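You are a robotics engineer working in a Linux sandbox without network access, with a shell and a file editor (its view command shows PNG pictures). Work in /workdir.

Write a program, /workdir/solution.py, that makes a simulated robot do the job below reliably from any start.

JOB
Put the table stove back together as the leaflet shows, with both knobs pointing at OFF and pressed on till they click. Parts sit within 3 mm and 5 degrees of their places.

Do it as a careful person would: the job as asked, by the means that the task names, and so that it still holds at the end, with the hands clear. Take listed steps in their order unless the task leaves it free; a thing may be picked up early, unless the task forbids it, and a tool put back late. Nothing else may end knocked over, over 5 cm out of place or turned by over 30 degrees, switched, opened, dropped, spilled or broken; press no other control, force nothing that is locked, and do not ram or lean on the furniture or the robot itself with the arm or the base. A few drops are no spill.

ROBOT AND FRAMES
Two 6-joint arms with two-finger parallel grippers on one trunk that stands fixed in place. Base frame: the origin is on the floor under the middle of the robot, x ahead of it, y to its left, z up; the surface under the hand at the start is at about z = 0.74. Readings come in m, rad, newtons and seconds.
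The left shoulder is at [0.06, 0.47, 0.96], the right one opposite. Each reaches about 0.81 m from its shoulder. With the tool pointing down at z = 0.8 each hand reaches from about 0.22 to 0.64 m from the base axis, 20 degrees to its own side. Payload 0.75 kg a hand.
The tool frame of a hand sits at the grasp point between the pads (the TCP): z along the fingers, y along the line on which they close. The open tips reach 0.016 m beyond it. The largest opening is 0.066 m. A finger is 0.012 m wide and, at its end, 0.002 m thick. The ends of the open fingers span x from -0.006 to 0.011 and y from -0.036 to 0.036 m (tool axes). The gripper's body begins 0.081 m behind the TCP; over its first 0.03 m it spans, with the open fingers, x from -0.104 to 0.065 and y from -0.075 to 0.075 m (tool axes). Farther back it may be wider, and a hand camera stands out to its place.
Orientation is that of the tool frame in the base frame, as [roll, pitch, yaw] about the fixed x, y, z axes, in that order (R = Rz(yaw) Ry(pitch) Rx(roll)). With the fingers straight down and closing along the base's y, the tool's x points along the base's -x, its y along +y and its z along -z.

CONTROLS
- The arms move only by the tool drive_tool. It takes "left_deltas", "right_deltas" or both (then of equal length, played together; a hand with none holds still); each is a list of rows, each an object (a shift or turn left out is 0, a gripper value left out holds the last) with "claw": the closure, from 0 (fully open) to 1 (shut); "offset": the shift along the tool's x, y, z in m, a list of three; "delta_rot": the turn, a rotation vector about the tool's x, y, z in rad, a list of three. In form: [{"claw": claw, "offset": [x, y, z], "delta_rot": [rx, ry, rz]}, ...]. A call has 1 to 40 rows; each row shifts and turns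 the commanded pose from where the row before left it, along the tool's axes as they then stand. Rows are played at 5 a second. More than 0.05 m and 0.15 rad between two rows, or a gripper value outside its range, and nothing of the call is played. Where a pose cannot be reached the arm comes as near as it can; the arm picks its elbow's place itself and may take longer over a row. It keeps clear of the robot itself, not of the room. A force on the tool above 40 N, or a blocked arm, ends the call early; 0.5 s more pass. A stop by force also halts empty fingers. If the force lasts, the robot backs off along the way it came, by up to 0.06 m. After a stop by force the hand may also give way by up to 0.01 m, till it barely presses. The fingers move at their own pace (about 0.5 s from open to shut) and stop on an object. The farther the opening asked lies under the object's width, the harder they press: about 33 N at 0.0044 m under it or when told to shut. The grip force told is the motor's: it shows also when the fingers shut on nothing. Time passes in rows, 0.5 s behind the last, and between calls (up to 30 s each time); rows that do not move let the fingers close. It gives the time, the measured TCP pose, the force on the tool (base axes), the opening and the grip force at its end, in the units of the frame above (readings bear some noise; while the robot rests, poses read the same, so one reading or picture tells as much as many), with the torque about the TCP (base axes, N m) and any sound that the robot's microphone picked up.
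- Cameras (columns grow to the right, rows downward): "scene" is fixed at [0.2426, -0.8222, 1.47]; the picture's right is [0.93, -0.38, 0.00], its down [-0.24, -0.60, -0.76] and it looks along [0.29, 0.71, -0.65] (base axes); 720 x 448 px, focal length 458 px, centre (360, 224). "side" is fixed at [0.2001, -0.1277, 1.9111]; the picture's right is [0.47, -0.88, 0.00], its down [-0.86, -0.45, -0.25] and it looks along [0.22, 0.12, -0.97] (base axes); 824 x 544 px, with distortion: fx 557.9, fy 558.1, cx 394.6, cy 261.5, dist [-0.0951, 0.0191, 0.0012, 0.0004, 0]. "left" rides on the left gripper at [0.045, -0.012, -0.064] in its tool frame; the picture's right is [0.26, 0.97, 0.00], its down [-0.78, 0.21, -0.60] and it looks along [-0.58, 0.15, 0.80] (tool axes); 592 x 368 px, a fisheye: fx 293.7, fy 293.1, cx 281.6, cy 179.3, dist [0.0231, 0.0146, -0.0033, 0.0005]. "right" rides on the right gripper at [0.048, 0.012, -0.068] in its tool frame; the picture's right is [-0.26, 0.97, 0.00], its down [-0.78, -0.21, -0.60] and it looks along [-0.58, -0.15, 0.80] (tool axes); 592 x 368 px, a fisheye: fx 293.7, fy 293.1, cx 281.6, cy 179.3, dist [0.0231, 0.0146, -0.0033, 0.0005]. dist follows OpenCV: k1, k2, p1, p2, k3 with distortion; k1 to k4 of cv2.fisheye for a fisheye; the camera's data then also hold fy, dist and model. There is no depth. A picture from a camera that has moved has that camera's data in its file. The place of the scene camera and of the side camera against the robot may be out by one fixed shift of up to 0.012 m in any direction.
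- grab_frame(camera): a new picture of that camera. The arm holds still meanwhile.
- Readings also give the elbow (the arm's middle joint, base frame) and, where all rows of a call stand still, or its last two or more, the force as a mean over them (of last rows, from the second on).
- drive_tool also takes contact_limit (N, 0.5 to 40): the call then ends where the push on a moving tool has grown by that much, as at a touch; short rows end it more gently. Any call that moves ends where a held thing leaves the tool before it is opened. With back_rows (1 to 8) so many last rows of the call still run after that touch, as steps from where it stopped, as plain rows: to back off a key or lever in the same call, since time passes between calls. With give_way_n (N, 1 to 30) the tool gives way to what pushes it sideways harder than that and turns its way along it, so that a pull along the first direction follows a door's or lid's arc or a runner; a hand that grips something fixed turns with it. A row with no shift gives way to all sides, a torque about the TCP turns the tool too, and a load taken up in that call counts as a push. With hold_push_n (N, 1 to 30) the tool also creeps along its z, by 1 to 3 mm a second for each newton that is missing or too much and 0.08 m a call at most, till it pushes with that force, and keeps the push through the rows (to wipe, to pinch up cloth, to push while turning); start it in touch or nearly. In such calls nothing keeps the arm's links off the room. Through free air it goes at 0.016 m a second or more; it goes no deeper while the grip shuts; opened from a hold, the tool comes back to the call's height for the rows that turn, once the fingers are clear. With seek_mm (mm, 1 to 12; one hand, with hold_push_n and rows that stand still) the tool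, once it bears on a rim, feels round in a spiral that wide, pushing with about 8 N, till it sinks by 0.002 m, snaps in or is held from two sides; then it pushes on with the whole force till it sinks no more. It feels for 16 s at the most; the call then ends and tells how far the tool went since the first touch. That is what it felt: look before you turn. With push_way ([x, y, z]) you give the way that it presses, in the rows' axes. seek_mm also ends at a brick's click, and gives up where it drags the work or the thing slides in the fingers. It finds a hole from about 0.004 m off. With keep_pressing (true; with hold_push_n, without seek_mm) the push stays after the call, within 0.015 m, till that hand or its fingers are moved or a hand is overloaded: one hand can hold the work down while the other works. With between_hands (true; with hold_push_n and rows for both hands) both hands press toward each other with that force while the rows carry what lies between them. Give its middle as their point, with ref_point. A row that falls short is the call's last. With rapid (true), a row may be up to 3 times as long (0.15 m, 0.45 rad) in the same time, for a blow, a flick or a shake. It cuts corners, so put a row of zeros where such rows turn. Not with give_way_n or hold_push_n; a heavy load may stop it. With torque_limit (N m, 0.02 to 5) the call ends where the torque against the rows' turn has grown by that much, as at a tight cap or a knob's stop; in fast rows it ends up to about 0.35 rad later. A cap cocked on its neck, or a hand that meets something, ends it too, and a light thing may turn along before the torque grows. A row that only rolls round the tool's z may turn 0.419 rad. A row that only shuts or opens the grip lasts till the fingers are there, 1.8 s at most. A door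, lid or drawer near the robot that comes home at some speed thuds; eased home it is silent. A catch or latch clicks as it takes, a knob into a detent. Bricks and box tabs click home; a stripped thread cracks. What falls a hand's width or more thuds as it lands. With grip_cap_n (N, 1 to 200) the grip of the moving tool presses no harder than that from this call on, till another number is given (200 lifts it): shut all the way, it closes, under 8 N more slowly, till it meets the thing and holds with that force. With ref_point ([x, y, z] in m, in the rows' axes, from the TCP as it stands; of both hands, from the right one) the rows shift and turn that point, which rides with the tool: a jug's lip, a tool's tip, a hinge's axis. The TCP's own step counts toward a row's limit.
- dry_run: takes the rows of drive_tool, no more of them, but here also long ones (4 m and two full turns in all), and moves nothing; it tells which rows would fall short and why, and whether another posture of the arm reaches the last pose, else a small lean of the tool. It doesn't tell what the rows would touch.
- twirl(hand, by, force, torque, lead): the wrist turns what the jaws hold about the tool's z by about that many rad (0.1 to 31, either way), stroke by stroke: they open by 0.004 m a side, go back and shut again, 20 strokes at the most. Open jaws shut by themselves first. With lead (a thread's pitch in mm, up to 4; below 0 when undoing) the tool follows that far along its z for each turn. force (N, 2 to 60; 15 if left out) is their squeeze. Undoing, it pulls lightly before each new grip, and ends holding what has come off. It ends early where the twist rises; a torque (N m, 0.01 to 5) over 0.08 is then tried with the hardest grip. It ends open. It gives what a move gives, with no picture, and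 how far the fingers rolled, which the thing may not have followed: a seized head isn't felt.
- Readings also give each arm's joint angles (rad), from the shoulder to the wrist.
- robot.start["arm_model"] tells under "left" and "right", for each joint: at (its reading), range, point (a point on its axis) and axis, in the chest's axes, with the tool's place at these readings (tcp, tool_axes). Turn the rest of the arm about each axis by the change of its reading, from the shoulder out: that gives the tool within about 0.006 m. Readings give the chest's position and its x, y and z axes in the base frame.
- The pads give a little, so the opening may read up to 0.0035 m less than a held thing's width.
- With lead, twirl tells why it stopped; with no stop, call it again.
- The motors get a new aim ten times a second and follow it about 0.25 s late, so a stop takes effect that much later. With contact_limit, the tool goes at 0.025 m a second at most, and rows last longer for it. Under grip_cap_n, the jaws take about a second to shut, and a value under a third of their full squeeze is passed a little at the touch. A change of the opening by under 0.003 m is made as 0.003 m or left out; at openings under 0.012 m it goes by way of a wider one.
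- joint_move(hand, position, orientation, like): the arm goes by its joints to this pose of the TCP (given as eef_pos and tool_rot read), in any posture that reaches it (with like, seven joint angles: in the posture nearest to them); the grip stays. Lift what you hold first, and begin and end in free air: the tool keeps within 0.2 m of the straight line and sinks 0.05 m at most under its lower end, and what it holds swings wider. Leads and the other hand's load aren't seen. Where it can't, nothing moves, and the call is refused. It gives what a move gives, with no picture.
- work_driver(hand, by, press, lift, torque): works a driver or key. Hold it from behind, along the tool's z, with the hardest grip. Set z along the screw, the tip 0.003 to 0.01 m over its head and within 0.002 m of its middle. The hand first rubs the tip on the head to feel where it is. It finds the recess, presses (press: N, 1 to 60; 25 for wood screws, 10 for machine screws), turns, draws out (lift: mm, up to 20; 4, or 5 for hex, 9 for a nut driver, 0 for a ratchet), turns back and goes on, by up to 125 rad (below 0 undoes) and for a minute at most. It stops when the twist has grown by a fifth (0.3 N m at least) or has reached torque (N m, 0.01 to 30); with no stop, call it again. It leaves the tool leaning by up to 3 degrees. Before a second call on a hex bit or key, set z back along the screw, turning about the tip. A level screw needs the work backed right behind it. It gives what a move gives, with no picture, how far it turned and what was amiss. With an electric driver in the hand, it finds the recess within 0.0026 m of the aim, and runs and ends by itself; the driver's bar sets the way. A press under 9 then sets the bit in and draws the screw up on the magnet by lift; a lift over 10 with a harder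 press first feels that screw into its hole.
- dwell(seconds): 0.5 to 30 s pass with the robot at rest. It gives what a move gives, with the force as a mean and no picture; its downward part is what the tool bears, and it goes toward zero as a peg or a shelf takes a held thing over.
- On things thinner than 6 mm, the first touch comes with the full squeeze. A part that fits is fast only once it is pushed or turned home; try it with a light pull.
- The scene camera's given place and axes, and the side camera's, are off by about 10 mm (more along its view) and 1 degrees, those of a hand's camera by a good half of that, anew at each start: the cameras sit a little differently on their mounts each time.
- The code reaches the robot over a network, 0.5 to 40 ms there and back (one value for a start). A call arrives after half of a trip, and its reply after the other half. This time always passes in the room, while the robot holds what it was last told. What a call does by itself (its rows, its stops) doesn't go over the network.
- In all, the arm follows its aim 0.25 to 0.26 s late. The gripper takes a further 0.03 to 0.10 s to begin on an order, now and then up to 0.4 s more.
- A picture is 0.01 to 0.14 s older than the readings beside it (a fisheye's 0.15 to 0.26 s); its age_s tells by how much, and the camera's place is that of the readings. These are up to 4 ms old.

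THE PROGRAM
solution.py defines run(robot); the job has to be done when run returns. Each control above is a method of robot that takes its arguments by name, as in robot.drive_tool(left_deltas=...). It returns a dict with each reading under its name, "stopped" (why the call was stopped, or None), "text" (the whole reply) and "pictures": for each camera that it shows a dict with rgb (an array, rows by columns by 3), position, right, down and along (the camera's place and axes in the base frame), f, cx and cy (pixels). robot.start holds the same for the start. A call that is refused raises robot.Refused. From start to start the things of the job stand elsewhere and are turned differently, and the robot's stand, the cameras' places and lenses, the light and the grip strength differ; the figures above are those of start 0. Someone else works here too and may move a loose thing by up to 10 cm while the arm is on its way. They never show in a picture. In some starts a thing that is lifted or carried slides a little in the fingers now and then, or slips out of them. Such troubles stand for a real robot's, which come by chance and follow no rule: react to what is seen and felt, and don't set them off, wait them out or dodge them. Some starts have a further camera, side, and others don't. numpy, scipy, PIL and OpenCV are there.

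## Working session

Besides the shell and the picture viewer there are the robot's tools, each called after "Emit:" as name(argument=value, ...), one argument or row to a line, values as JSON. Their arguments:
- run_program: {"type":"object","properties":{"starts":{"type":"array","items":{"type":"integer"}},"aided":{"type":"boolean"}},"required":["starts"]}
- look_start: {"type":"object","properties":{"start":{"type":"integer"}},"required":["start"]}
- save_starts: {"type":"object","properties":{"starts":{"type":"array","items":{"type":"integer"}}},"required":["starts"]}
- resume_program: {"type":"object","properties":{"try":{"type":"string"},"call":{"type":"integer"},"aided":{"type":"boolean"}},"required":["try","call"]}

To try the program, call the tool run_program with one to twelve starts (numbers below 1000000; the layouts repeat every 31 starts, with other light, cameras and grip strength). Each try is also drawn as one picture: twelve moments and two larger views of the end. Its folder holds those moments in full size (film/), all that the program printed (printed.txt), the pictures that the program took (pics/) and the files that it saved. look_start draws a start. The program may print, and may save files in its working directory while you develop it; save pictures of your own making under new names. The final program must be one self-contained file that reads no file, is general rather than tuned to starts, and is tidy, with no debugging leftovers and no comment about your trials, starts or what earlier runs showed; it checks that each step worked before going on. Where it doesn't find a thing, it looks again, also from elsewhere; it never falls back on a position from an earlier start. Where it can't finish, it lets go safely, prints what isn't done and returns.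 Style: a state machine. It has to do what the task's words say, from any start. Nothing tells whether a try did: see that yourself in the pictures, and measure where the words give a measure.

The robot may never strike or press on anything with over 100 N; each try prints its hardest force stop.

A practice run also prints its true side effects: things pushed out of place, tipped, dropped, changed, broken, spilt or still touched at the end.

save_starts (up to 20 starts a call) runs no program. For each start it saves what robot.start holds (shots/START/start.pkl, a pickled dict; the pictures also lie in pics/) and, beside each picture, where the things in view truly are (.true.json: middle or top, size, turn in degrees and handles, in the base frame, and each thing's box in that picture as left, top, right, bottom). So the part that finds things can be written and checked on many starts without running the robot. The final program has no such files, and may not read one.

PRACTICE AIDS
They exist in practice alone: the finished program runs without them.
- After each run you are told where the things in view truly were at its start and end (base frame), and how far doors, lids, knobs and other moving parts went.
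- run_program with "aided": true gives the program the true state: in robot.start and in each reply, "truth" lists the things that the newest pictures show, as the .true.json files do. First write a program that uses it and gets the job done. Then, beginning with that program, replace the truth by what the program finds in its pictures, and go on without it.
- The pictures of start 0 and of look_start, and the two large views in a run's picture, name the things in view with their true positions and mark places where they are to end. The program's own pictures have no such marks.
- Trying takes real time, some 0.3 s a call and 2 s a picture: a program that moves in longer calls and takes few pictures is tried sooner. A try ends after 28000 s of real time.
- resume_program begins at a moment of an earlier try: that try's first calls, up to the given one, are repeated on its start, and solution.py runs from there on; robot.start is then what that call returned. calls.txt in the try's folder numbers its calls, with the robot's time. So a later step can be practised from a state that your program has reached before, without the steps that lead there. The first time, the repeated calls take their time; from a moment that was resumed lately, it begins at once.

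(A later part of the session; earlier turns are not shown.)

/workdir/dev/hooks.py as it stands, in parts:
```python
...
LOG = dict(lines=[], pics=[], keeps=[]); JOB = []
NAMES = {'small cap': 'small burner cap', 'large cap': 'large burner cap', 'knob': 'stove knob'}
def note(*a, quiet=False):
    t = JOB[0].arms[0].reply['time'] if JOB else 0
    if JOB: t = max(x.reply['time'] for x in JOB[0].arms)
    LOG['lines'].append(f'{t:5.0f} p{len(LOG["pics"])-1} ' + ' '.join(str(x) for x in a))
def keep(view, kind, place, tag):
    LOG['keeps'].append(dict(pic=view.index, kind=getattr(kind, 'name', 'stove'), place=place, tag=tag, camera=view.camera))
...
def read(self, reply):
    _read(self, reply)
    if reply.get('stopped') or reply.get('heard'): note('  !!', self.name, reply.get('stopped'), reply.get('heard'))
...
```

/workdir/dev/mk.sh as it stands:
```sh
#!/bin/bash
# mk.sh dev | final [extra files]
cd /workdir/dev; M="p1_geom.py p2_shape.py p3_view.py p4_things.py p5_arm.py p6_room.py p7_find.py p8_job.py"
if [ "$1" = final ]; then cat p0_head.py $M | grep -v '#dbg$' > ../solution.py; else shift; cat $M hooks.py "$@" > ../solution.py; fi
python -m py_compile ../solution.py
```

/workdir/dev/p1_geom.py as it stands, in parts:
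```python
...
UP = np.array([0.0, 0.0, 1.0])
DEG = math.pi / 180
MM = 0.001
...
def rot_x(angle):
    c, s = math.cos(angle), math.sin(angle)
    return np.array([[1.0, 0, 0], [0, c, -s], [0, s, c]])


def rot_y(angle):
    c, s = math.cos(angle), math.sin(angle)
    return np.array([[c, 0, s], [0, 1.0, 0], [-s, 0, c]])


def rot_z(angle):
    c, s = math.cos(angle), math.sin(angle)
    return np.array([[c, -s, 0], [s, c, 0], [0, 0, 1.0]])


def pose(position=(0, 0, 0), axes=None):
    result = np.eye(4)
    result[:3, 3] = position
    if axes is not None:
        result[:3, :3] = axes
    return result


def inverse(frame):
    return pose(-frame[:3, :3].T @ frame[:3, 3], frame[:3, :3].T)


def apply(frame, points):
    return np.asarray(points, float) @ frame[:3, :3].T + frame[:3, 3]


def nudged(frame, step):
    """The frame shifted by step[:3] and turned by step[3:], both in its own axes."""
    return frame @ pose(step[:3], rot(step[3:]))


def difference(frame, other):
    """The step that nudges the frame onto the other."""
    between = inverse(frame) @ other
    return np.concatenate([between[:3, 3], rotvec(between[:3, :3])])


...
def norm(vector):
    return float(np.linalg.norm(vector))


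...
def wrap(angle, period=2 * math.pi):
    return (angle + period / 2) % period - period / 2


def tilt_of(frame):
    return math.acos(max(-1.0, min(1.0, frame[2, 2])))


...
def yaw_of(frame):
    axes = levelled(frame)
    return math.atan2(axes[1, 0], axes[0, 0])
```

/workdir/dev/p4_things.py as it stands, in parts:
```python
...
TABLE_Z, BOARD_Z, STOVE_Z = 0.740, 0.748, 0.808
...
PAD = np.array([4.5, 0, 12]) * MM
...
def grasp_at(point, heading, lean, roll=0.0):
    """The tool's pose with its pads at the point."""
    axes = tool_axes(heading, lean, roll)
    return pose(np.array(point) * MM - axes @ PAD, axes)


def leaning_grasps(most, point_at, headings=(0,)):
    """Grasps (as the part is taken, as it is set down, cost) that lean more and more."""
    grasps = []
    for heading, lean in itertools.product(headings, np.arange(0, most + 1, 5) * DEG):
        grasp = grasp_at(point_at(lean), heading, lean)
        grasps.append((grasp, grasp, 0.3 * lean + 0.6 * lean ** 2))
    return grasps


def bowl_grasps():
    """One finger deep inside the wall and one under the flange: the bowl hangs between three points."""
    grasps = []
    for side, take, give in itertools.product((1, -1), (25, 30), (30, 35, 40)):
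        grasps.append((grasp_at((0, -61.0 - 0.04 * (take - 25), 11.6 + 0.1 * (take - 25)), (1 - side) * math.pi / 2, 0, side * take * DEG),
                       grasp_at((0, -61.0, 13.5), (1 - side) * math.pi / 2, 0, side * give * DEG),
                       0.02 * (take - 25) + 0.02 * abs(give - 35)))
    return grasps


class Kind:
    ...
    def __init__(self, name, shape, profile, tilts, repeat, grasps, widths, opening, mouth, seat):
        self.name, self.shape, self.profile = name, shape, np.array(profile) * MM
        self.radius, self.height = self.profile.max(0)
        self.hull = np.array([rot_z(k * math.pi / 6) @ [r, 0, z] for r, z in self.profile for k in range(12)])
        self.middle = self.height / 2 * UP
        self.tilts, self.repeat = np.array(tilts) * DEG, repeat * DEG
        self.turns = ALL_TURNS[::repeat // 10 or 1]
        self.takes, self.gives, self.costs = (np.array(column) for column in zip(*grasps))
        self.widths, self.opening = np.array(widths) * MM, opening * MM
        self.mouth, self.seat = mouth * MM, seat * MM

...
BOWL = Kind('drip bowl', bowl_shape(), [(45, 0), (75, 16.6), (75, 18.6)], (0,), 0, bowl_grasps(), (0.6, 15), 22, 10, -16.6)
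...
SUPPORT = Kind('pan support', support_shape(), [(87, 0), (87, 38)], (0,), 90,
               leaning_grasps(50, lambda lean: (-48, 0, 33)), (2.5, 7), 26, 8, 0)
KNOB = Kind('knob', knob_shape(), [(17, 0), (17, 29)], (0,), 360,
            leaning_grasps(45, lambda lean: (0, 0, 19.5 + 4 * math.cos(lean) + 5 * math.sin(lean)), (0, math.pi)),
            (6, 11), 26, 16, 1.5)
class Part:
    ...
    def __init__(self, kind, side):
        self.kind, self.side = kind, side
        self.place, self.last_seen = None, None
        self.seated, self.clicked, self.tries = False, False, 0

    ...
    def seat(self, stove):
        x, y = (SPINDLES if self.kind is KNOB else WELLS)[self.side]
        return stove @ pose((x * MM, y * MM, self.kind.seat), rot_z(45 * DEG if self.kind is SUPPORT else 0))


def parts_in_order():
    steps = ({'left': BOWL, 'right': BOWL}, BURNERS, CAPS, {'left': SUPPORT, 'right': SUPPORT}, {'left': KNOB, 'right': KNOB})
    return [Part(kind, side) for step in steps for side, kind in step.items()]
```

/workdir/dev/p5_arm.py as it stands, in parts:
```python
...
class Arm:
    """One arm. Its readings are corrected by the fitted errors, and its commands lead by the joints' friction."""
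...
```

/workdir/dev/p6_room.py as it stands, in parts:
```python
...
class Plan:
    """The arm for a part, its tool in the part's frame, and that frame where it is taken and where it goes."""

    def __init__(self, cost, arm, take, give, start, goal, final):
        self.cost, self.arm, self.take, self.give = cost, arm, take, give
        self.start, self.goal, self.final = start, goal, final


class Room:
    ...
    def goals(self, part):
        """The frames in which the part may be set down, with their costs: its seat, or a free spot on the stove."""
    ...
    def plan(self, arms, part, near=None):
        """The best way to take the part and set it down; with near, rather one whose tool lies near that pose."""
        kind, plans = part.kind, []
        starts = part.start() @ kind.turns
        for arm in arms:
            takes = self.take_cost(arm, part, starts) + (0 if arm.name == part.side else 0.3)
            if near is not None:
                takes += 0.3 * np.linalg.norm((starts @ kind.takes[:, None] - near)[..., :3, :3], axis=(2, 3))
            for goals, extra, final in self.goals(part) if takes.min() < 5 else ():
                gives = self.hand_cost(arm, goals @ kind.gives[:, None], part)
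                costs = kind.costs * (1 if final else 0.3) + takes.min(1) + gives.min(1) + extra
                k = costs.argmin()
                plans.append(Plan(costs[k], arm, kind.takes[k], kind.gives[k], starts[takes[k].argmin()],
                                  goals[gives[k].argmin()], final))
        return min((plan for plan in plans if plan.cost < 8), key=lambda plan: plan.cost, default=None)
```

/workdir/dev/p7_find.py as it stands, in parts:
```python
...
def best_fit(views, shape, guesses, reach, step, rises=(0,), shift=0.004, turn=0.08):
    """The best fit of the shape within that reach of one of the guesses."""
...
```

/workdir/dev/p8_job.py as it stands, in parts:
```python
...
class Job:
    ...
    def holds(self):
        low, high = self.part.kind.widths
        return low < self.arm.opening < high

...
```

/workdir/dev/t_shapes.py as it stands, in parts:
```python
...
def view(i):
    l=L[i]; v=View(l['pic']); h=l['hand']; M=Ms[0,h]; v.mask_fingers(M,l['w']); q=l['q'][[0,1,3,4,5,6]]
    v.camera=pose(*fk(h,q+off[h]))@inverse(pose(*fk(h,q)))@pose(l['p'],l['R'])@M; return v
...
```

```bash
cd /workdir/dev; cat p8_job.py hooks.py t_lib.py show.py t1.py t_plan.py; cat ../summ2.py
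```

```text
# ---------------------------------------------------------------------------
# The job, as a state machine: each state is a method that returns the next
# ---------------------------------------------------------------------------

# Looks: the aim in the stove's frame (mm) on the left side, heading and lean (degrees), distance (mm)
CALIBRATION_LOOKS = [(-60, 60, -20, 0, 300), (-45, 80, -60, 20, 240), (-35, 80, 5, 30, 220), (-20, 110, -95, 25, 320),
                     (-110, 60, -10, 15, 340)]
SURVEY_LOOKS = [(-195, 50, -30, 5, 250), (-200, 170, 10, 0, 250), (-200, 290, -10, 0, 270), (-140, 420, 0, 0, 320),
                (70, 420, 0, 10, 310)]
SLACK = np.array([0.9, 0.9, 1.5, 25, 25, 30]) * 0.001
NO_LOAD = np.zeros((0, 3))
MOST_TRIES = 6


class Hindered(Exception):
    """A move could not be made."""


class Job:
    def __init__(self, robot):
        self.robot, self.room = robot, Room()
        self.arms = [Arm(robot, name) for name in SHOULDERS]
        self.part = self.plan = self.arm = None
        self.held = None

    def run(self):
        state = self.calibrate
        while state:
            note(state.__name__, self.part)  #dbg
            try:
                state = state()
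            except (Hindered, self.robot.Refused) as trouble:
                print(f'{self.part or "looking"}: {trouble}')
                state = self.recover if self.part and state != self.recover else self.finish if state != self.finish else None

    # -- Moving and looking

    def travel(self, arm, target):
        """Takes a hand to the target through free air, with the other hand at its home."""
        other = self.arms[1 - self.arms.index(arm)]
        if target is not arm.home and norm(other.tool[:3, 3] - other.home[:3, 3]) > 0.03:
            self.travel(other, other.home)
        holding = arm is self.arm and self.held is not None
        route = self.room.route(arm, target, apply(inverse(self.held), self.part.kind.hull) if holding else NO_LOAD)
        if route is None:
            raise Hindered('no clear way')
        for joints in route:
            if abs(joints - arm.joints).max() > 0.04 and not arm.sweep(joints):
                raise Hindered(arm.reply['stopped'])
        self.glide(arm, target)

    @staticmethod
    def glide(arm, target, pace=0.012):
        if not arm.glide(target, pace):
            raise Hindered(arm.reply['stopped'] or 'out of reach')

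    def look_at(self, arm, aim, heading, lean, distance):
        """A view of a point, or None where the arm cannot get one."""
        tool = self.room.gaze(arm, aim, heading, lean, distance)
        if tool is None:
            return None
        self.travel(arm, tool)
        return arm.look()

    def look_round(self, arm, looks, height):
        side = 1 if arm.name == 'left' else -1
        for x, y, heading, lean, distance in looks:
            aim = apply(self.room.stove, [x * MM, side * y * MM, height - STOVE_Z])
            view = self.look_at(arm, aim, side * heading * DEG, lean * DEG, distance * MM)
            if view:
                yield view

    def adopt(self, fits, wanted):
        """Gives the best of the fits (kind, fit) to those of the wanted parts that have no place yet."""
        for kind, found in sorted(fits, key=lambda pair: -pair[1].score):
            free = [part for part in wanted if part.kind is kind and part.place is None]
            if free and found.score > 0.5 and not any(overlap(kind, found.place, other) for other in self.room.parts):
                free[0].place = found.place
                note_fit(self, free[0], found, 'adopt')  #dbg
        for left, right in zip(self.room.parts[::2], self.room.parts[1::2]):
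            if left.kind is right.kind and not left.seated and not right.seated:
                aside = [0 if part.place is None else apply(inverse(self.room.stove), part.place[:3, 3])[1] for part in (left, right)]
                if aside[0] < aside[1]:
                    left.place, right.place = right.place, left.place

    # -- States

    def calibrate(self):
        """Finds the stove, and from pictures of it how far arms and cameras are from their readings."""
        shape, seen = stove_shape(), []

        def sight(arm, view, reach, turn):
            found = search_stove(view, shape, self.room.stove, reach, turn)
            note('  stove', arm.name, f'{found.quality:.2f}/{found.met}', quiet=True)  #dbg
            if found.quality > 0.6 and found.met > 60:
                seen.append((arm, view.joints, inverse(view.camera) @ found.place, found.information))
                self.room.stove = calibrate(self.arms, seen, found.place if len(seen) == 1 else self.room.stove)

        views = {arm: [arm.view_of(self.robot.start)] for arm in self.arms}
        for arm in self.arms:
            arm.find_mount(views[arm])
            sight(arm, views[arm][0], 0.2, 15 * DEG)
        for arm in self.arms:
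            for k, look in enumerate(CALIBRATION_LOOKS):
                arm.grip(0.033 if k in (0, 2) else FULL_OPENING)
                for view in self.look_round(arm, [look], STOVE_Z if seen else STOVE_Z + 0.08):
                    views[arm].append(view)
                    arm.find_mount(views[arm]) if k in (0, 4) else None
                    sight(arm, view, *((0.05, 7 * DEG) if seen else (0.2, 15 * DEG)))
        if min(sum(sighting[0] is arm for sighting in seen) for arm in self.arms) < 2:
            print('the stove was not found')
            return self.finish
        return self.survey

    def survey(self):
        """Finds the loose parts."""
        views = [view for arm in reversed(self.arms) for view in self.look_round(arm, SURVEY_LOOKS, BOARD_Z)]
        stove, parts = self.room.stove, self.room.parts
        kinds = list({part.kind: None for part in parts})
        self.adopt([(kind, found) for kind in kinds for found in sightings(views, kind, stove, stove[:3, 3], 0.6)], parts)
        return self.choose

    def choose(self):
        """Takes up the first step of the leaflet that is not done."""
        self.part = next((part for part in self.room.parts if not part.seated), None)
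        if self.part is None or self.part.tries >= MOST_TRIES:
            return self.finish
        self.part.tries += 1
        return self.find if self.part.place is None else self.approach

    def find(self):
        """Looks for the part: first where it was last seen, then all over the table."""
        part, stove = self.part, self.room.stove
        part.place = None
        own = next(arm for arm in self.arms if arm.name == part.side)

        def looks():
            if part.last_seen is not None:
                arm = min(self.arms, key=lambda arm: norm(part.last_seen - SHOULDERS[arm.name]) - (0.1 if arm is own else 0))
                arm.grip(FULL_OPENING)
                x, y, _ = part.last_seen - SHOULDERS[arm.name]
                for turn in (-35, 35):
                    yield self.look_at(arm, ground(stove, part.last_seen), math.atan2(y, x) + turn * DEG, 10 * DEG, 0.25)
            for arm in sorted(self.arms, key=lambda arm: arm is not own):
                arm.grip(FULL_OPENING)
                yield from self.look_round(arm, SURVEY_LOOKS, BOARD_Z)
                yield from self.look_round(arm, CALIBRATION_LOOKS[:2], STOVE_Z)

        views = []
        for view in filter(None, looks()):
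            views.append(view)
            if len(views) >= 2:
                self.adopt([(part.kind, found) for found in sightings(views[-3:], part.kind, stove, stove[:3, 3], 0.6)], [part])
                if part.place is not None:
                    return self.approach
        return self.choose

    def approach(self):
        """Brings a hand before the part and looks at it from there, till plan and picture agree."""
        part, near = self.part, None
        for _ in range(4):
            part.last_seen = apply(part.place, part.kind.middle)
            self.plan = plan = self.room.plan(self.arms, part, near)
            if plan is None:
                break
            arm, tool = plan.arm, plan.start @ plan.take
            note(f'  plan {arm.name} cost {plan.cost:.2f} lean {math.acos(-tool[2,2])/DEG:.0f}>{math.acos(-(plan.goal@plan.give)[2,2])/DEG:.0f} final {plan.final}')  #dbg
            if near is not None and arm is self.arm and (abs(difference(near, tool)) < [0.02] * 3 + [0.3] * 3).all():
                return self.take
            self.arm, near = arm, tool
            arm.grip(part.kind.opening)
            before = tool @ pose([0, 0, -0.035])
            self.travel(arm, shifted(before, max(apply(part.place, part.kind.hull)[:, 2].max() + 0.038 - before[2, 3], 0.012) * UP))
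            found = closer_fit([arm.look()], part.kind, self.room.stove, part.place)
            note_fit(self, part, found, 'pre')  #dbg
            if found.score < 0.42:
                break
            part.place = found.place
        part.place = None
        return self.choose

    def take(self):
        """Closes the fingers on the part and lifts it."""
        part, plan, arm = self.part, self.plan, self.arm
        tool = plan.start @ plan.take
        self.glide(arm, tool @ BACK)
        arm.settle(tool @ BACK, PAD, 1.4 * SLACK, 4)
        self.glide(arm, tool, 0.005)
        if norm(arm.miss(tool, PAD, arm.joints)[:3]) > 0.008:
            raise Hindered('the fingers met something')
        arm.settle(tool, PAD, 1.3 * SLACK, 4)
        note('  miss', arm.miss(tool, PAD, arm.joints) * 1000)  #dbg
        arm.grip(0)
        note(f'  closed {arm.opening*1000:.1f} {arm.squeeze:.0f}')  #dbg
        if not self.holds():
            raise Hindered('the grip missed')
        step = difference(plan.take @ pose(PAD), inverse(plan.start) @ arm.tool @ pose(PAD))
        self.held = nudged(plan.take @ pose(PAD), step * [1, 0, 1, 0, 1, 0]) @ pose(-PAD)
        part.place = None
        self.glide(arm, shifted(arm.tool, 0.012 * UP), 0.003)
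        self.glide(arm, shifted(arm.tool, (0.095 if part.kind is BOWL else 0.035) * UP), 0.008)
        self.look_at_load(arm.look())
        return self.carry

    def holds(self):
        low, high = self.part.kind.widths
        return low < self.arm.opening < high

    def look_at_load(self, view):
        """Measures how the part sits in the fingers."""
        kind, tool = self.part.kind, self.arm.tool
        if not self.holds():
            raise Hindered('it slipped out')
        if kind is BOWL:
            hinge = tool @ pose(PAD)
            sides = np.sign(apply(inverse(self.plan.take), UP)[1]) * np.arange(10, 66, 5) * DEG
            base = tool @ inverse(self.plan.take)
            guesses = [hinge @ pose(axes=rot_x(droop) @ rot_y(twist * DEG)) @ inverse(hinge) @ base
                       for droop in sides for twist in (-6, -3, 0, 3, 6)]
        else:
            guesses = [tool @ pose(PAD, rot_y(swung * DEG)) @ pose(-PAD) @ inverse(self.held) for swung in (0, -10, 10, -20, 20)]
        found = best_fit([view], kind.shape, guesses, 0.0045, 0.0015, (-0.003, 0, 0.003), 0.003, 0.05)
        note(f'  load w {self.arm.opening*1000:.1f} q{found.quality:.2f}/{found.met}', difference(tool @ inverse(self.held), found.place) * 1000); keep(view, kind, found.place, 'load')  #dbg
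        if found.quality > 0.5:
            self.held = inverse(found.place) @ tool
        view.covers = [(kind.shape, tool @ inverse(self.held))]

    def carry(self):
        """Carries the part to above its goal, and measures part and goal in one picture."""
        part, plan, arm = self.part, self.plan, self.arm
        kind = part.kind
        part.last_seen = plan.goal[:3, 3]
        self.travel(arm, self.hover(plan.goal))
        view = arm.look()
        self.look_at_load(view)
        filled = [other.side for other in self.room.parts if other.kind is BOWL and other.seated]
        view.covers += [(other.kind.shape, other.place) for other in self.room.parts if other.seated]
        found = fit([view], stove_shape(filled), self.room.stove, 0.0015, 0.005)
        note(f'  stove q{found.quality:.2f}/{found.met}', (found.place @ inverse(self.room.stove) @ plan.goal - plan.goal)[:3, 3] * 1000); keep(view, stove_shape(filled), found.place, 'stove')  #dbg
        if found.quality > 0.45:
            plan.goal = shifted(plan.goal, (found.place @ inverse(self.room.stove) @ plan.goal - plan.goal)[:3, 3])
        return self.lay_bowl if kind is BOWL else self.set_down

    def hover(self, goal):
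        """The tool's pose with the part a finger's breadth over where it will first meet the stove."""
        kind = self.part.kind
        tool = goal @ (self.plan.give if kind is BOWL else self.held)
        lowest = apply(tool @ inverse(self.held), kind.hull)[:, 2].min()
        return shifted(tool, (STOVE_Z + (kind.mouth if self.plan.final else 0) + 0.018 - lowest) * UP)

    def lay_bowl(self):
        """Lands the far edge of the hanging bowl behind the well, and lowers the near edge."""
        plan, arm = self.plan, self.arm
        tool = plan.goal @ plan.give
        hanging, pads = tool @ inverse(self.held), apply(tool, PAD)
        level = pose(pads, swing(hanging[:3, 2], UP)) @ pose(-pads) @ hanging
        far = np.array([*unit((level[:3, 3] - pads)[:2]) * BOWL.radius, -BOWL.seat])
        edge = apply(inverse(level), level[:3, 3] + far)
        landing = shifted(tool, plan.goal[:3, 3] + far - apply(hanging, edge))
        ending = shifted(tool, plan.goal[:3, 3] - level[:3, 3] + 0.014 * UP)
        self.glide(arm, shifted(landing, 0.008 * UP), 0.008)
        arm.settle(shifted(landing, 0.008 * UP), PAD, 2 * SLACK, 3)
        self.glide(arm, landing, 0.004)
        self.glide(arm, ending, 0.005)
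        arm.settle(ending, PAD, 2 * SLACK, 2)
        note('  end miss', arm.miss(ending, PAD, arm.joints) * 1000, f'w {arm.opening*1000:.1f}', arm.force)  #dbg
        self.held = None
        arm.grip(0.03)
        self.glide(arm, shifted(arm.tool, -0.16 * far * [1, 1, 0] + 0.003 * UP), 0.003)
        self.part.place = plan.goal
        return self.withdraw

    def set_down(self):
        """Lowers the part till it rests; where it stands on a rim, tries a little to the side."""
        part, plan, arm = self.part, self.plan, self.arm
        kind = part.kind
        depth = kind.mouth - kind.seat if plan.final else 0
        foot = inverse(self.held)[:3, 3]
        for aside in [np.zeros(3)] + [rot_z(k * 2.4) @ [0.0013 * math.sqrt(k + 1), 0, 0] for k in range(5)]:
            tool = shifted(plan.goal @ self.held, aside)
            self.glide(arm, shifted(tool, (depth + 0.003) * UP), 0.005)
            arm.settle(shifted(tool, (depth + 0.003) * UP), foot, SLACK)
            o = f'  down {arm.miss(shifted(tool, (depth + 0.003) * UP), foot, arm.joints)[:3]*1000}'  #dbg
            for wanted in np.linspace(depth + 0.003, -0.004, 2 + int(depth / 0.006))[1:]:
                self.glide(arm, shifted(tool, wanted * UP), 0.002)
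                height = -arm.miss(tool, foot, arm.joints)[2]
                m = arm.miss(tool, foot, arm.joints) * -1000; o += f' {wanted*1000:.0f}:({m[0]:.1f},{m[1]:.1f},{m[2]:.1f})F{arm.force[2]:.0f}'  #dbg
                if height - wanted > 0.006:
                    break
            note(o)  #dbg
            if height < 0.004:
                break
        self.strain = height - wanted
        return self.press if kind is KNOB and plan.final and height < 0.004 else self.let_go

    def press(self):
        """Presses the knob on till it clicks."""
        arm = self.arm
        for _ in range(12):
            before = arm.tool
            self.glide(arm, shifted(before, -0.004 * UP), 0.003)
            self.strain += 0.004 - (before[2, 3] - arm.tool[2, 3])
            note('  press', arm.force, arm.reply.get('heard'), arm.tool[2, 3] * 1000)  #dbg
            self.part.clicked = self.part.clicked or any(word in str(arm.reply.get('heard')) for word in ('snap', 'click'))
            if self.part.clicked or arm.force[2] > 31:
                break
        return self.let_go

    def let_go(self):
        arm = self.arm
        self.glide(arm, shifted(arm.tool, max(self.strain - 0.003, 0) * UP), 0.004)
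        self.part.place, self.held = arm.tool @ inverse(self.held), None
        arm.grip(self.part.kind.opening)
        return self.withdraw

    def withdraw(self):
        """Draws the hand back, and sees whether the part sits in its place."""
        part, plan, arm = self.part, self.plan, self.arm
        self.glide(arm, shifted(arm.tool @ pose([0, 0, -0.012]), 0.008 * UP), 0.004)
        self.glide(arm, shifted(arm.tool @ pose([0, 0, -0.025]), 0.012 * UP), 0.008)
        arm.grip(FULL_OPENING)
        view = arm.look()
        found = best_fit([view], part.kind.shape, [plan.goal, part.place], 0.006, 0.0015, (-0.002, 0.002), 0.003, 0.05)
        off = difference(plan.goal, found.place)
        note(f'  after q{found.quality:.2f}/{found.met}', off * 1000); keep(view, part.kind, found.place, 'after')  #dbg
        part.place = found.place if found.score > 0.42 else None
        part.seated = (plan.final and part.place is not None and norm(off[:2]) < 0.003 and abs(off[2]) < 0.004
                       and norm(off[3:5]) < 4 * DEG and (not part.kind.repeat or abs(off[5]) < 4 * DEG)
                       and (part.clicked or part.kind is not KNOB))
        part.seated = plan.final  #dbg
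        return self.choose

    def recover(self):
        """After a hindered move or a lost grip: frees the hand, and has the part looked for anew."""
        arm = self.arm
        if arm:
            if self.held is not None:
                self.part.last_seen = arm.tool[:3, 3]
            self.held = None
            arm.grip(max(self.part.kind.opening, arm.opening))
            arm.glide(shifted(arm.tool @ pose([0, 0, -0.03]), 0.03 * UP))
        self.part.place = None
        return self.choose

    def finish(self):
        """Takes the hands away and tells what is not done."""
        for part in self.room.parts:
            if not part.seated:
                print(f'not done: the {part} is not in its place')
        for arm in self.arms:
            self.travel(arm, arm.home)


def run(robot):
    Job(robot).run()


import pickle, time
np.set_printoptions(suppress=True, precision=1, linewidth=200)
LOG = dict(lines=[], pics=[], keeps=[]); JOB = []
NAMES = {'small cap': 'small burner cap', 'large cap': 'large burner cap', 'knob': 'stove knob'}
def note(*a, quiet=False):
    t = JOB[0].arms[0].reply['time'] if JOB else 0
    if JOB: t = max(x.reply['time'] for x in JOB[0].arms)
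    LOG['lines'].append(f'{t:5.0f} p{len(LOG["pics"])-1} ' + ' '.join(str(x) for x in a))
def keep(view, kind, place, tag):
    LOG['keeps'].append(dict(pic=view.index, kind=getattr(kind, 'name', 'stove'), place=place, tag=tag, camera=view.camera))
def note_fit(job, part, found, tag):
    c = apply(inverse(job.room.stove) @ found.place, part.kind.middle) * 1000
    o = f'  {tag} {part} s{found.score:.2f} q{found.quality:.2f}/{found.met} at {c} tilt {tilt_of(found.place)/DEG:.0f}'
    if part.place is not None and tag != 'adopt': o += f' moved {(apply(found.place, part.kind.middle) - apply(part.place, part.kind.middle))*1000}'
    note(o); LOG['keeps'].append(dict(pic=len(LOG['pics'])-1, kind=part.kind.name, place=found.place, tag=tag))
_view_of = Arm.view_of
def view_of(self, reply):
    v = _view_of(self, reply); v.index = len(LOG['pics'])
    p = dict(reply['pictures'][self.name]); p['rgb'] = cv2.imencode('.png', p['rgb'])[1]
    LOG['pics'].append(dict(pic=p, arm=self.name, opening=self.opening, camera=v.camera, mount=self.mount, joints=v.joints, stove=JOB[0].room.stove if JOB else None, truth=reply.get('truth')))
    return v
Arm.view_of = view_of
_read = Arm.read
def read(self, reply):
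    _read(self, reply)
    if reply.get('stopped') or reply.get('heard'): note('  !!', self.name, reply.get('stopped'), reply.get('heard'))
Arm.read = read
def run(robot):
    job = Job(robot); JOB.append(job); t0 = time.process_time()
    try:
        job.run()
    finally:
        LOG['stove'] = job.room.stove; LOG['arms'] = {a.name: (a.errors, a.mount, a.told_mount) for a in job.arms}
        LOG['parts'] = [(str(p), p.place, p.seated, p.tries) for p in job.room.parts]
        open('notes.txt', 'w').write('\n'.join(LOG['lines']) + '\n'); pickle.dump(LOG, open('log.pkl', 'wb'))
        print('tries', [p.tries for p in job.room.parts], f'cpu {time.process_time()-t0:.0f}')
import sys,pickle,time,os
for f in ('p1_geom','p2_shape','p3_view','p4_things','p5_arm','p6_room','p7_find'): exec(open(f'/workdir/dev/{f}.py').read())
sys.path.insert(0,'/workdir'); sys.path.insert(0,'/workdir/dev'); os.chdir('/workdir')
from summ2 import truth
from sheet import sheet
from dbg import draw,crop
np.set_printoptions(suppress=True,precision=1,linewidth=170)
NAMES={'drip bowl':'drip bowl','small burner':'small burner','large burner':'large burner','small cap':'small burner cap','large cap':'large burner cap','pan support':'pan support','knob':'stove knob'}
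def survey(s):
    d=pickle.load(open(f'runs/011_start{s}/survey.pkl','rb')); views=[]
    for n in ('left','right'):
        a=Arm.__new__(Arm); a.name=n; e,a.mount,a.told_mount=d['arms'][n]; a.set_errors(e)
        for p,o in d['raw'][n][6:]: a.opening=o; views.append(a.view_of({'pictures':{n:p}}))
    return views,d['stove']
class FakeArm(Arm):
    def __init__(s,n,e=None):
        s.name=n; s.set_errors(np.zeros(17) if e is None else e); s.home=pose([0.3,SHOULDERS[n][1],1.03],tool_axes(0)); s.joints=s.joints_for(s.home); s.opening=.066
def true_place(t,kind,way=None):
    yaw=(t['yaw']+90)*DEG; ax=rot_z(yaw)
    if t['tilt']: ax=rot_z(yaw if way is None else way)@rot_y(t['tilt']*DEG)@(rot_z(yaw-way) if way is not None else np.eye(3))
    return pose(np.array(t['centre'])-ax@kind.middle,ax)
def true_room(s,way=None):
    T=truth(s); r=Room(); st=[t for t in T if t['name']=='table stove'][0]; r.stove=pose([*st['centre'][:2],STOVE_Z],rot_z((st['yaw']+90)*DEG))
    for p in r.parts:
        t=max((t for t in T if t['name']==NAMES[p.kind.name]),key=lambda t:t['centre'][1]*(1 if p.side=='left' else -1)); p.place=true_place(t,p.kind,way)
    return r
def lean_of(T): return math.acos(-T[2,2])/DEG
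import glob
KINDS={k.name:k for k in (BOWL,*BURNERS.values(),*CAPS.values(),SUPPORT,KNOB)}
def load(run):
    d=sorted(glob.glob(f'/workdir/runs/{run}*'))[-1]; return pickle.load(open(d+'/log.pkl','rb'))
def getview(L,i):
    e=L['pics'][i]; p=dict(e['pic']); p['rgb']=cv2.imdecode(p['rgb'],1); v=View(p,e['opening']); v.camera=e['camera']; v.mask_fingers(e['mount']); v.tool=e['camera']@inverse(e['mount']); v.index=i; return v
exec(open('/workdir/dev/t_lib.py').read())
ims=[];labels=[]; args=[a for a in sys.argv[1:] if a!='-c']; L=None
for a in args:
    if 'start' in a: L=load(a); continue
    i=int(a); v=getview(L,i); im=None; ks=[k for k in L['keeps'] if k['pic']==i and k['tag']!='adopt']
    if '-c' in sys.argv and ks:
        k=ks[0]; im=crop(v,KINDS[k['kind']].shape,k['place'],400,30)
    else:
        for k,col in zip(ks,[(0,255,0),(0,255,255),(255,0,0)]*5): im=draw(v,KINDS[k['kind']].shape if k['kind']!='stove' else stove_shape(),k['place'],im,col)
    ims.append(im if im is not None else (255*(v.image/255.).clip(0,1)**.7).astype('uint8')); labels.append(f'{i} '+' '.join(k['tag'] for k in ks))
sheet(ims,'/tmp/a.png',cols=(4 if '-c' in sys.argv else 2 if len(ims)<5 else 3),labels=labels,scale=1 if len(ims)<5 or '-c' in sys.argv else .85)
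exec(open('/workdir/dev/t_lib.py').read())
L=load('019_start0'); ims=[]
for i in (23,24):
    v=getview(L,i); tool=v.tool; T=L['pics'][i]['truth']
    st=pose([.51,0,STOVE_Z]); W=L['stove']@inverse(st)
    t=max((t for t in T if t['name']=='drip bowl'),key=lambda t:t['centre'][2]); c=apply(W,t['centre']); print(t,apply(inverse(tool),c)*1e3, 'tool z',tool[:3,2]*100)
    pads=apply(tool,PAD); d=unit((c-pads)*[1,1,0]); ax=rot(np.cross(UP,d)*t['tilt']*DEG); P=pose(c-ax@BOWL.middle,ax)
    f=fit([v],BOWL.shape,P,.002,.03,(10,7,5,4,3,2,2)); print(f.quality,f.met,difference(P,f.place)*1e3,apply(inverse(f.place)@tool,[.0046,0,.016])*1e3,tool[:3,:3].T@f.place[:3,2]*100)
    ims.append(draw(v,BOWL.shape,f.place,draw(v,BOWL.shape,P,z=1.3,col=(255,0,0)),z=1.3))
sheet(ims,'/tmp/a.png',cols=2)
exec(open('/workdir/dev/t_lib.py').read())
arms=[FakeArm('left'),FakeArm('right')]
for s in range(31):
    r=true_room(s); o=f'{s:2d}'; t0=time.time()
    for p in r.parts:
        pl=r.plan(arms,p)
        if pl and not pl.final:
            o+=f' [{pl.cost:.1f} {lean_of(pl.start@pl.take):.0f}>{lean_of(pl.goal@pl.give):.0f}]'; p.place=pl.goal; pl=r.plan(arms,p)
        o+=f' {pl.arm.name[0]}{pl.cost:.1f}/{lean_of(pl.goal@pl.give):.0f}' if pl else ' NONE'
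        p.place=p.seat(r.stove)
    print(o,f'{time.time()-t0:.1f}s')
import pickle, json, glob, numpy as np
def truth(s):
    th={}
    for f in sorted(glob.glob(f'shots/{s}/pics/*.true.json')):
        for t in json.load(open(f))['things']:
            k=(t['name'],tuple(t['centre']))
            if k not in th: th[k]=t
    return [t for k,t in sorted(th.items())]
if __name__=='__main__':
  for s in range(31):
    T=truth(s)
    st=[t for t in T if t['name']=='table stove'][0]
    o=f"{s:2d} st{st['centre'][:2]}"
    ab={'drip bowl':'B','large burner':'LB','small burner':'SB','large burner cap':'LC','small burner cap':'SC','pan support':'P','stove knob':'K'}
    for t in T:
        if t['name'] in ab:
            c=t['centre']
            o+=f" {ab[t['name']]}({c[0]*1000:.0f},{c[1]*1000:.0f}"+(f",z{c[2]*1000:.0f}" if t['foot_top_z'][0]!=0.748 else '')+(f",T{t['tilt']}" if t['tilt'] else '')+")"
        elif 'board' not in t['name'] and t['name']!='table stove': o+=' ['+t['name']+']'
    print(o)
```

```bash
cd /workdir; cat runs/019_start0/notes.txt | head -80; ls runs/019_start0 | head; ls runs; cat dev/dbg.py dev/sheet.py
```

```text
    0 p-1 calibrate None
    0 p1   stove left 0.97/92
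    0 p1   stove right 1.00/152
   13 p2   stove left 0.97/66
   19 p3   stove left 0.93/159
   27 p4   stove left 0.92/103
   38 p5   stove left 0.86/200
   47 p6   stove left 0.92/122
   61 p7   stove right 0.99/72
   68 p8   stove right 0.89/170
   76 p9   stove right 0.93/124
   86 p10   stove right 0.80/190
   96 p11   stove right 0.95/165
   96 p11 survey None
  145 p21   adopt left small cap s0.85 q0.99/92 at [-230.1  107.7  -53.7] tilt 1
  145 p21   adopt left drip bowl s0.85 q0.91/205 at [-166.4  428.1  -51.1] tilt 0
  145 p21   adopt right drip bowl s0.81 q0.86/202 at [-142.2 -420.4  -49.9] tilt 0
  145 p21   adopt left knob s0.81 q0.88/143 at [-196.3   31.   -44.8] tilt 2
  145 p21   adopt left pan support s0.79 q0.86/143 at [ 71.  419.1 -41.8] tilt 0
  145 p21   adopt right pan support s0.76 q0.86/104 at [ 133.4 -340.7  -40.4] tilt 0
  145 p21   adopt right large cap s0.72 q0.88/63 at [-195.3  -90.5  -53.7] tilt 1
  145 p21   adopt left small burner s0.72 q0.80/114 at [-182.3  195.8  -40.9] tilt 2
  145 p21   adopt right knob s0.68 q0.78/76 at [-195.9  -31.5  -44.8] tilt 4
  145 p21   adopt right large burner s0.62 q0.67/137 at [-202.7 -199.3  -39.2] tilt 1
  145 p21 choose None
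  145 p21 approach left drip bowl
  145 p21   plan left cost 0.15 lean 25>35 final True
  180 p22   pre left drip bowl s0.62 q0.71/75 at [-166.4  427.8  -50.4] tilt 0 moved [ 0.  -0.3  0.7]
  180 p22   plan left cost 0.15 lean 25>35 final True
  180 p22 take left drip bowl
  185 p22   miss [-0.5  0.3  0.   0.8 -3.7  1.4]
  186 p22   closed 12.5 33
  191 p23   load w 5.6 q0.37/26 [  -1.4  -18.4  -31.9 -508.9   63.6    9.9]
  191 p23 carry left drip bowl
  198 p24   load w 5.6 q0.40/31 [   1.6   -8.8  -33.3 -504.    10.1    1.4]
  198 p24   stove q0.55/24 [ 0.6 -0.6  1. ]
  198 p24 lay_bowl left drip bowl
  201 p24   !! left stopped in row 2 (left hand): the force on the tool passed its limit at 48 N (the readings are from after the stop); the commanded pose is now the measured one None
  203 p24   !! left stopped in row 10 (left hand): the force on the tool passed its limit at 41 N (the readings are from after the stop); the commanded pose is now the measured one None
  203 p24 recover left drip bowl
  206 p24 choose left drip bowl
  206 p24 find left drip bowl
  219 p26   adopt left drip bowl s0.72 q0.76/218 at [ 24.6 121.5  -7.2] tilt 1
  219 p26 approach left drip bowl
  219 p26 choose left drip bowl
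  219 p26 find left drip bowl
  233 p28   adopt left drip bowl s0.70 q0.74/191 at [ 24.7 121.7  -7.4] tilt 1
  233 p28 approach left drip bowl
  233 p28 choose left drip bowl
  233 p28 find left drip bowl
  247 p30   adopt left drip bowl s0.74 q0.78/206 at [ 24.5 121.7  -7.4] tilt 1
  247 p30 approach left drip bowl
  247 p30 choose left drip bowl
  247 p30 find left drip bowl
  261 p32   adopt left drip bowl s0.73 q0.78/201 at [ 24.6 121.8  -7.2] tilt 1
  261 p32 approach left drip bowl
  261 p32 choose left drip bowl
  261 p32 find left drip bowl
  275 p34   adopt left drip bowl s0.71 q0.75/197 at [ 24.5 121.7  -7.4] tilt 1
  275 p34 approach left drip bowl
  275 p34 choose left drip bowl
  275 p34 finish left drip bowl
calls.txt
film
film.png
log.pkl
notes.txt
pics
printed.txt
solution.py
003_start0
004_start0
005_start0
005_start16
005_start3
006_start0
006_start16
007_start0
007_start3
008_start3
009_start3
010_start3
011_start1
011_start2
012_start0
013_start1
014_start21
015_start0
016_start0
017_start0
018_start21
019_start0
import cv2, numpy as np
def draw(view,shape,place,im=None,col=(0,255,0),z=1,gam=0.7):
    if im is None: im=cv2.resize((255*(view.image/255.).clip(0,1)**gam).astype('uint8'),None,fx=z,fy=z,interpolation=cv2.INTER_CUBIC)
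    P,Tn,kind=shape.outline(view,place); W=P@place[:3,:3].T+place[:3,3]; uv=view.project(W)
    for (u,v),f in zip(uv,view.sees(uv)&~view.covered(W)):
        if abs(u)<1e4 and abs(v)<1e4: cv2.circle(im,(int(((u+.5)*z-.5)*8),int(((v+.5)*z-.5)*8)),7,col if f else (255,0,255),-1,cv2.LINE_AA,3)
    return im
def crop(view,shape,place,size=360,pad=14,gam=0.7):
    P,Tn,kind=shape.outline(view,place); W=P@place[:3,:3].T+place[:3,3]; uv=view.project(W)
    c=(uv.min(0)+uv.max(0))/2; h=min((uv.max(0)-uv.min(0)).max()/2+pad,300); z=size/2/h
    A=np.array([[z,0,size/2-z*c[0]],[0,z,size/2-z*c[1]]])
    im=cv2.warpAffine((255*(view.image/255.).clip(0,1)**gam).astype('uint8'),A,(size,size),flags=cv2.INTER_CUBIC)
    for (u,v),f in zip(uv*z+A[:,2],view.sees(uv)&~view.covered(W)):
        if abs(u)<1e4 and abs(v)<1e4: cv2.circle(im,(int(u*8),int(v*8)),8,(0,255,0) if f else (255,0,255),-1,cv2.LINE_AA,3)
    return im
import numpy as np, cv2
def sheet(ims, path, cols=3, scale=1.0, labels=None):
    ims=[cv2.resize(np.ascontiguousarray(i),None,fx=scale,fy=scale,interpolation=cv2.INTER_CUBIC if scale>1 else cv2.INTER_AREA) if scale!=1 else np.ascontiguousarray(i).copy() for i in ims]
    h=max(i.shape[0] for i in ims); w=max(i.shape[1] for i in ims)
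    rows=(len(ims)+cols-1)//cols
    S=np.zeros((rows*h,cols*w,3),np.uint8)
    for k,i in enumerate(ims):
        if i.ndim==2: i=cv2.cvtColor(i,cv2.COLOR_GRAY2RGB)
        if labels: cv2.putText(i,str(labels[k]),(4,16),0,0.5,(255,255,0),1,cv2.LINE_AA)
        S[k//cols*h:k//cols*h+i.shape[0],k%cols*w:k%cols*w+i.shape[1]]=i
    cv2.imwrite(path,S[...,::-1])
```

View /workdir/start0/pics/000_scene.png

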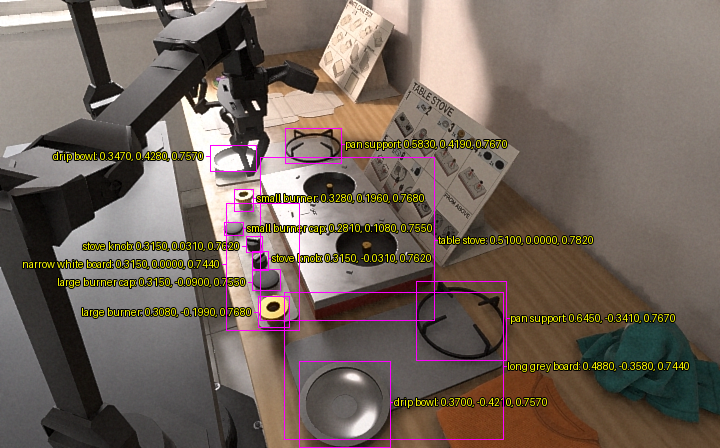

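```bash
cd /workdir/dev; python t1.py
```

```text
{'name': 'drip bowl', 'centre': [0.355, 0.423, 0.834], 'size': [0.15, 0.15, 0.019], 'yaw': 87.0, 'tilt': 28, 'foot_top_z': [0.786, 0.882]} [-3.9 33.1 62.4] tool z [ -6.9  41.2 -90.9]
0.7945205479452054 58 [ -2.2  -0.7  -0.2  -2.4 -41.8  -0. ] [  3.1 -56.9  10.7] [ -4.4  79.7 -60.3]
{'name': 'drip bowl', 'centre': [0.533, 0.118, 0.823], 'size': [0.15, 0.15, 0.019], 'yaw': 10.0, 'tilt': 17, 'foot_top_z': [0.791, 0.855]} [ 1.1 33.5 62.6] tool z [ 53.7  19.6 -82. ]
0.6712328767123288 49 [-1.7 -0.5  1.1 47.8  1.5 -0. ] [-53.5 -15.1  11.2] [ -6.1  77.6 -62.8]
```

View /tmp/a.png

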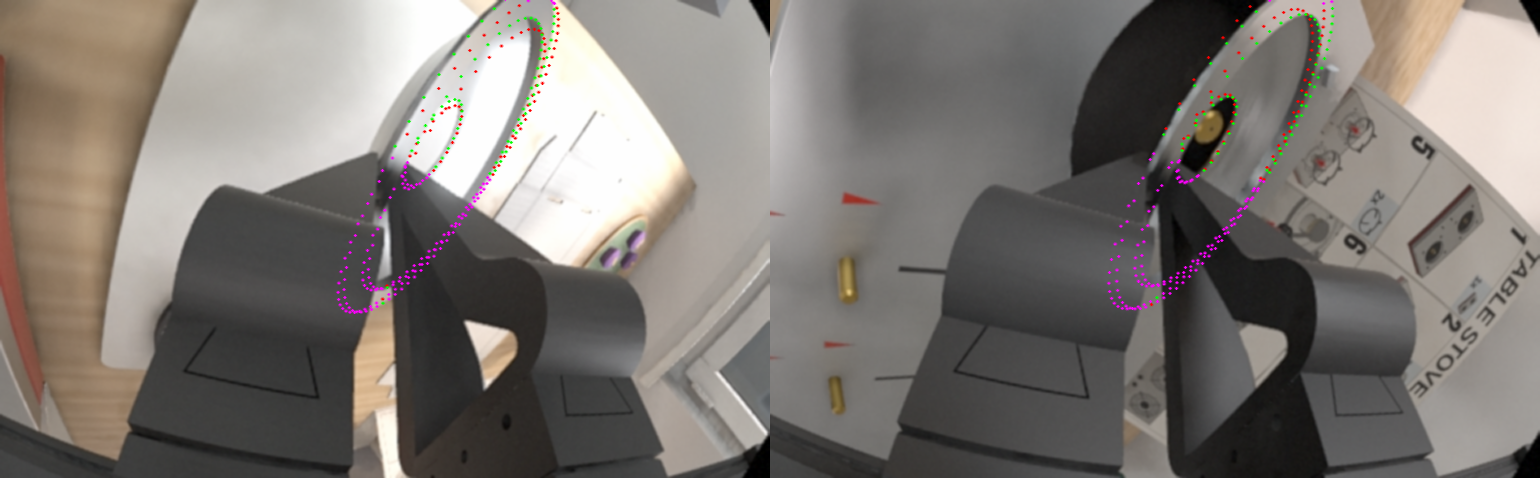

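```bash
cd /workdir/dev; python - <<'E'
import re
s=open('p4_things.py').read()
s=s.replace('''    """Grasps (as the part is taken, as it is set down, cost) that lean more and more."""''','''    """Grasps (the tool as the part is taken, carried and set down, and a cost) that lean more and more."""''')
s=s.replace("grasps.append((grasp, grasp, 0.3 * lean + 0.6 * lean ** 2))","grasps.append((grasp, grasp, grasp, 0.3 * lean + 0.6 * lean ** 2))")
old=s[s.index("        grasps.append((grasp_at((0, -61.0 - 0.04"):s.index("    return grasps\n\n\nclass Kind")]
new='''        stages = ((-60 - 0.04 * take, 9.1 + 0.1 * take, take), (-59.7, 13.4, 52.5), (-61, 13.5, give))
        tools = [grasp_at((0, y, z), (1 - side) * math.pi / 2, 0, side * roll * DEG) for y, z, roll in stages]
        grasps.append((*tools, 0.02 * (take - 25) + 0.02 * abs(give - 35)))
'''
s=s.replace(old,new)
s=s.replace("self.takes, self.gives, self.costs = (","self.takes, self.holds, self.gives, self.costs = (")
s=s.replace('''        return stove @ pose((x * MM, y * MM, self.kind.seat), rot_z(45 * DEG if self.kind is SUPPORT else 0))
''','''        return stove @ pose((x * MM, y * MM, self.kind.seat), rot_z(45 * DEG if self.kind is SUPPORT else 0))

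    def sits(self, stove):
        """Whether the part, as last seen, is in its seat."""
        if self.place is None:
            return False
        seen = inverse(self.seat(stove)) @ self.place
        off = apply(seen, self.kind.height * UP) - self.kind.height * UP
        turned = abs(wrap(yaw_of(seen), self.kind.repeat)) if self.kind.repeat else 0
        return norm(off[:2]) < 0.004 and abs(off[2]) < 0.005 and tilt_of(seen) < 7 * DEG and turned < 6 * DEG
''')
open('p4_things.py','w').write(s)
s=open('p6_room.py').read()
s=s.replace('''    def __init__(self, cost, arm, take, give, start, goal, final):
        self.cost, self.arm, self.take, self.give = cost, arm, take, give
''','''    def __init__(self, cost, arm, kind, grasp, start, goal, final):
        self.cost, self.arm = cost, arm
        self.take, self.hold, self.give = kind.takes[grasp], kind.holds[grasp], kind.gives[grasp]
''')
s=s.replace('''Plan(costs[k], arm, kind.takes[k], kind.gives[k], starts[takes[k].argmin()],
                                  goals[gives[k].argmin()], final))''','''Plan(costs[k], arm, kind, k, starts[takes[k].argmin()], goals[gives[k].argmin()], final))''')
open('p6_room.py','w').write(s)
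s=open('p8_job.py').read()
s=s.replace("self.held = nudged(plan.take @ pose(PAD), step * [1, 0, 1, 0, 1, 0]) @ pose(-PAD)","self.held = plan.hold if part.kind is BOWL else nudged(plan.hold @ pose(PAD), step * [1, 0, 1, 0, 1, 0]) @ pose(-PAD)")
old=s[s.index("        if kind is BOWL:\n            hinge = tool"):s.index("        found = best_fit([view], kind.shape, guesses, 0.0045")]
new='''        swings = itertools.product((0, -5, 5), (0, -5, 5, -12, 12)) if kind is BOWL else ((0, y) for y in (0, -10, 10, -20, 20))
        guesses = [tool @ pose(PAD, rot_x(x * DEG) @ rot_y(y * DEG)) @ pose(-PAD) @ inverse(self.held) for x, y in swings]
'''
s=s.replace(old,new)
s=s.replace('''        off = difference(plan.goal, found.place)
        note(f'  after q{found.quality:.2f}/{found.met}', off * 1000); keep(view, part.kind, found.place, 'after')  #dbg
''','''        note_after(self, view, found)  #dbg
''')
old=s[s.index("        part.seated = (plan.final and part.place is not None"):s.index("        part.seated = plan.final  #dbg")]
s=s.replace(old,"        part.seated = part.sits(self.room.stove) and (part.clicked or part.kind is not KNOB)\n")
s=s.replace('''                if part.place is not None:
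                    return self.approach
''','''                if part.place is not None:
                    part.seated = part.sits(stove) and (part.clicked or part.kind is not KNOB)
                    return self.choose if part.seated else self.approach
''')
s=s.replace("        part.seated = plan.final  #dbg\n","        part.seated = plan.final; part.place = plan.goal if part.place is None else part.place  #dbg\n")
open('p8_job.py','w').write(s)
s=open('hooks.py').read()
s=s.replace("_view_of = Arm.view_of",'''def true_of(job, view, kind, near):
    T = LOG['pics'][view.index]['truth']
    if not T: return ''
    st = [t for t in T if t['name'] == 'table stove']
    if st: LOG['true_stove'] = pose([*st[0]['centre'][:2], STOVE_Z], rot_z((st[0]['yaw'] + 90) * DEG))
    if 'true_stove' not in LOG: return ''
    S = LOG['true_stove']; c = apply(inverse(job.room.stove) @ near, kind.middle)
    ts = [t for t in T if t['name'] == NAMES.get(kind.name, kind.name)]
    if not ts: return ' TRUE none'
    t = min(ts, key=lambda t: norm(apply(inverse(S), t['centre']) - c))
    return f" TRUE {(apply(inverse(S), t['centre']) - c) * 1000} tilt {t['tilt']} yaw {wrap((t['yaw'] + 90) * DEG - yaw_of(S)) / DEG:.0f} z {(t['foot_top_z'][0] - STOVE_Z) * 1000:.0f}"
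def note_after(job, view, found):
    k = job.part.kind; g = job.plan.goal; S = inverse(job.room.stove)
    off = (apply(S @ found.place, k.height * UP) - apply(S @ (job.part.seat(job.room.stove) if job.plan.final else g), k.height * UP)) * 1000
    note(f'  after q{found.quality:.2f}/{found.met} {off} tilt {tilt_of(found.place)/DEG:.1f} yaw {yaw_of(S @ found.place)/DEG:.1f}' + true_of(job, view, k, job.part.seat(job.room.stove) if job.plan.final else g))
    keep(view, k, found.place, 'after')
_view_of = Arm.view_of''')
open('hooks.py','w').write(s)
s=open('p8_job.py').read()
s=s.replace("""difference(tool @ inverse(self.held), found.place) * 1000); keep(view, kind, found.place, 'load')  #dbg""","""difference(inverse(self.held) @ pose(kind.middle), inverse(tool) @ found.place @ pose(kind.middle)) * 1000, true_of(self, view, kind, found.place)); keep(view, kind, found.place, 'load')  #dbg""")
open('p8_job.py','w').write(s)
E
./mk.sh dev
```

```text
(no output)
```

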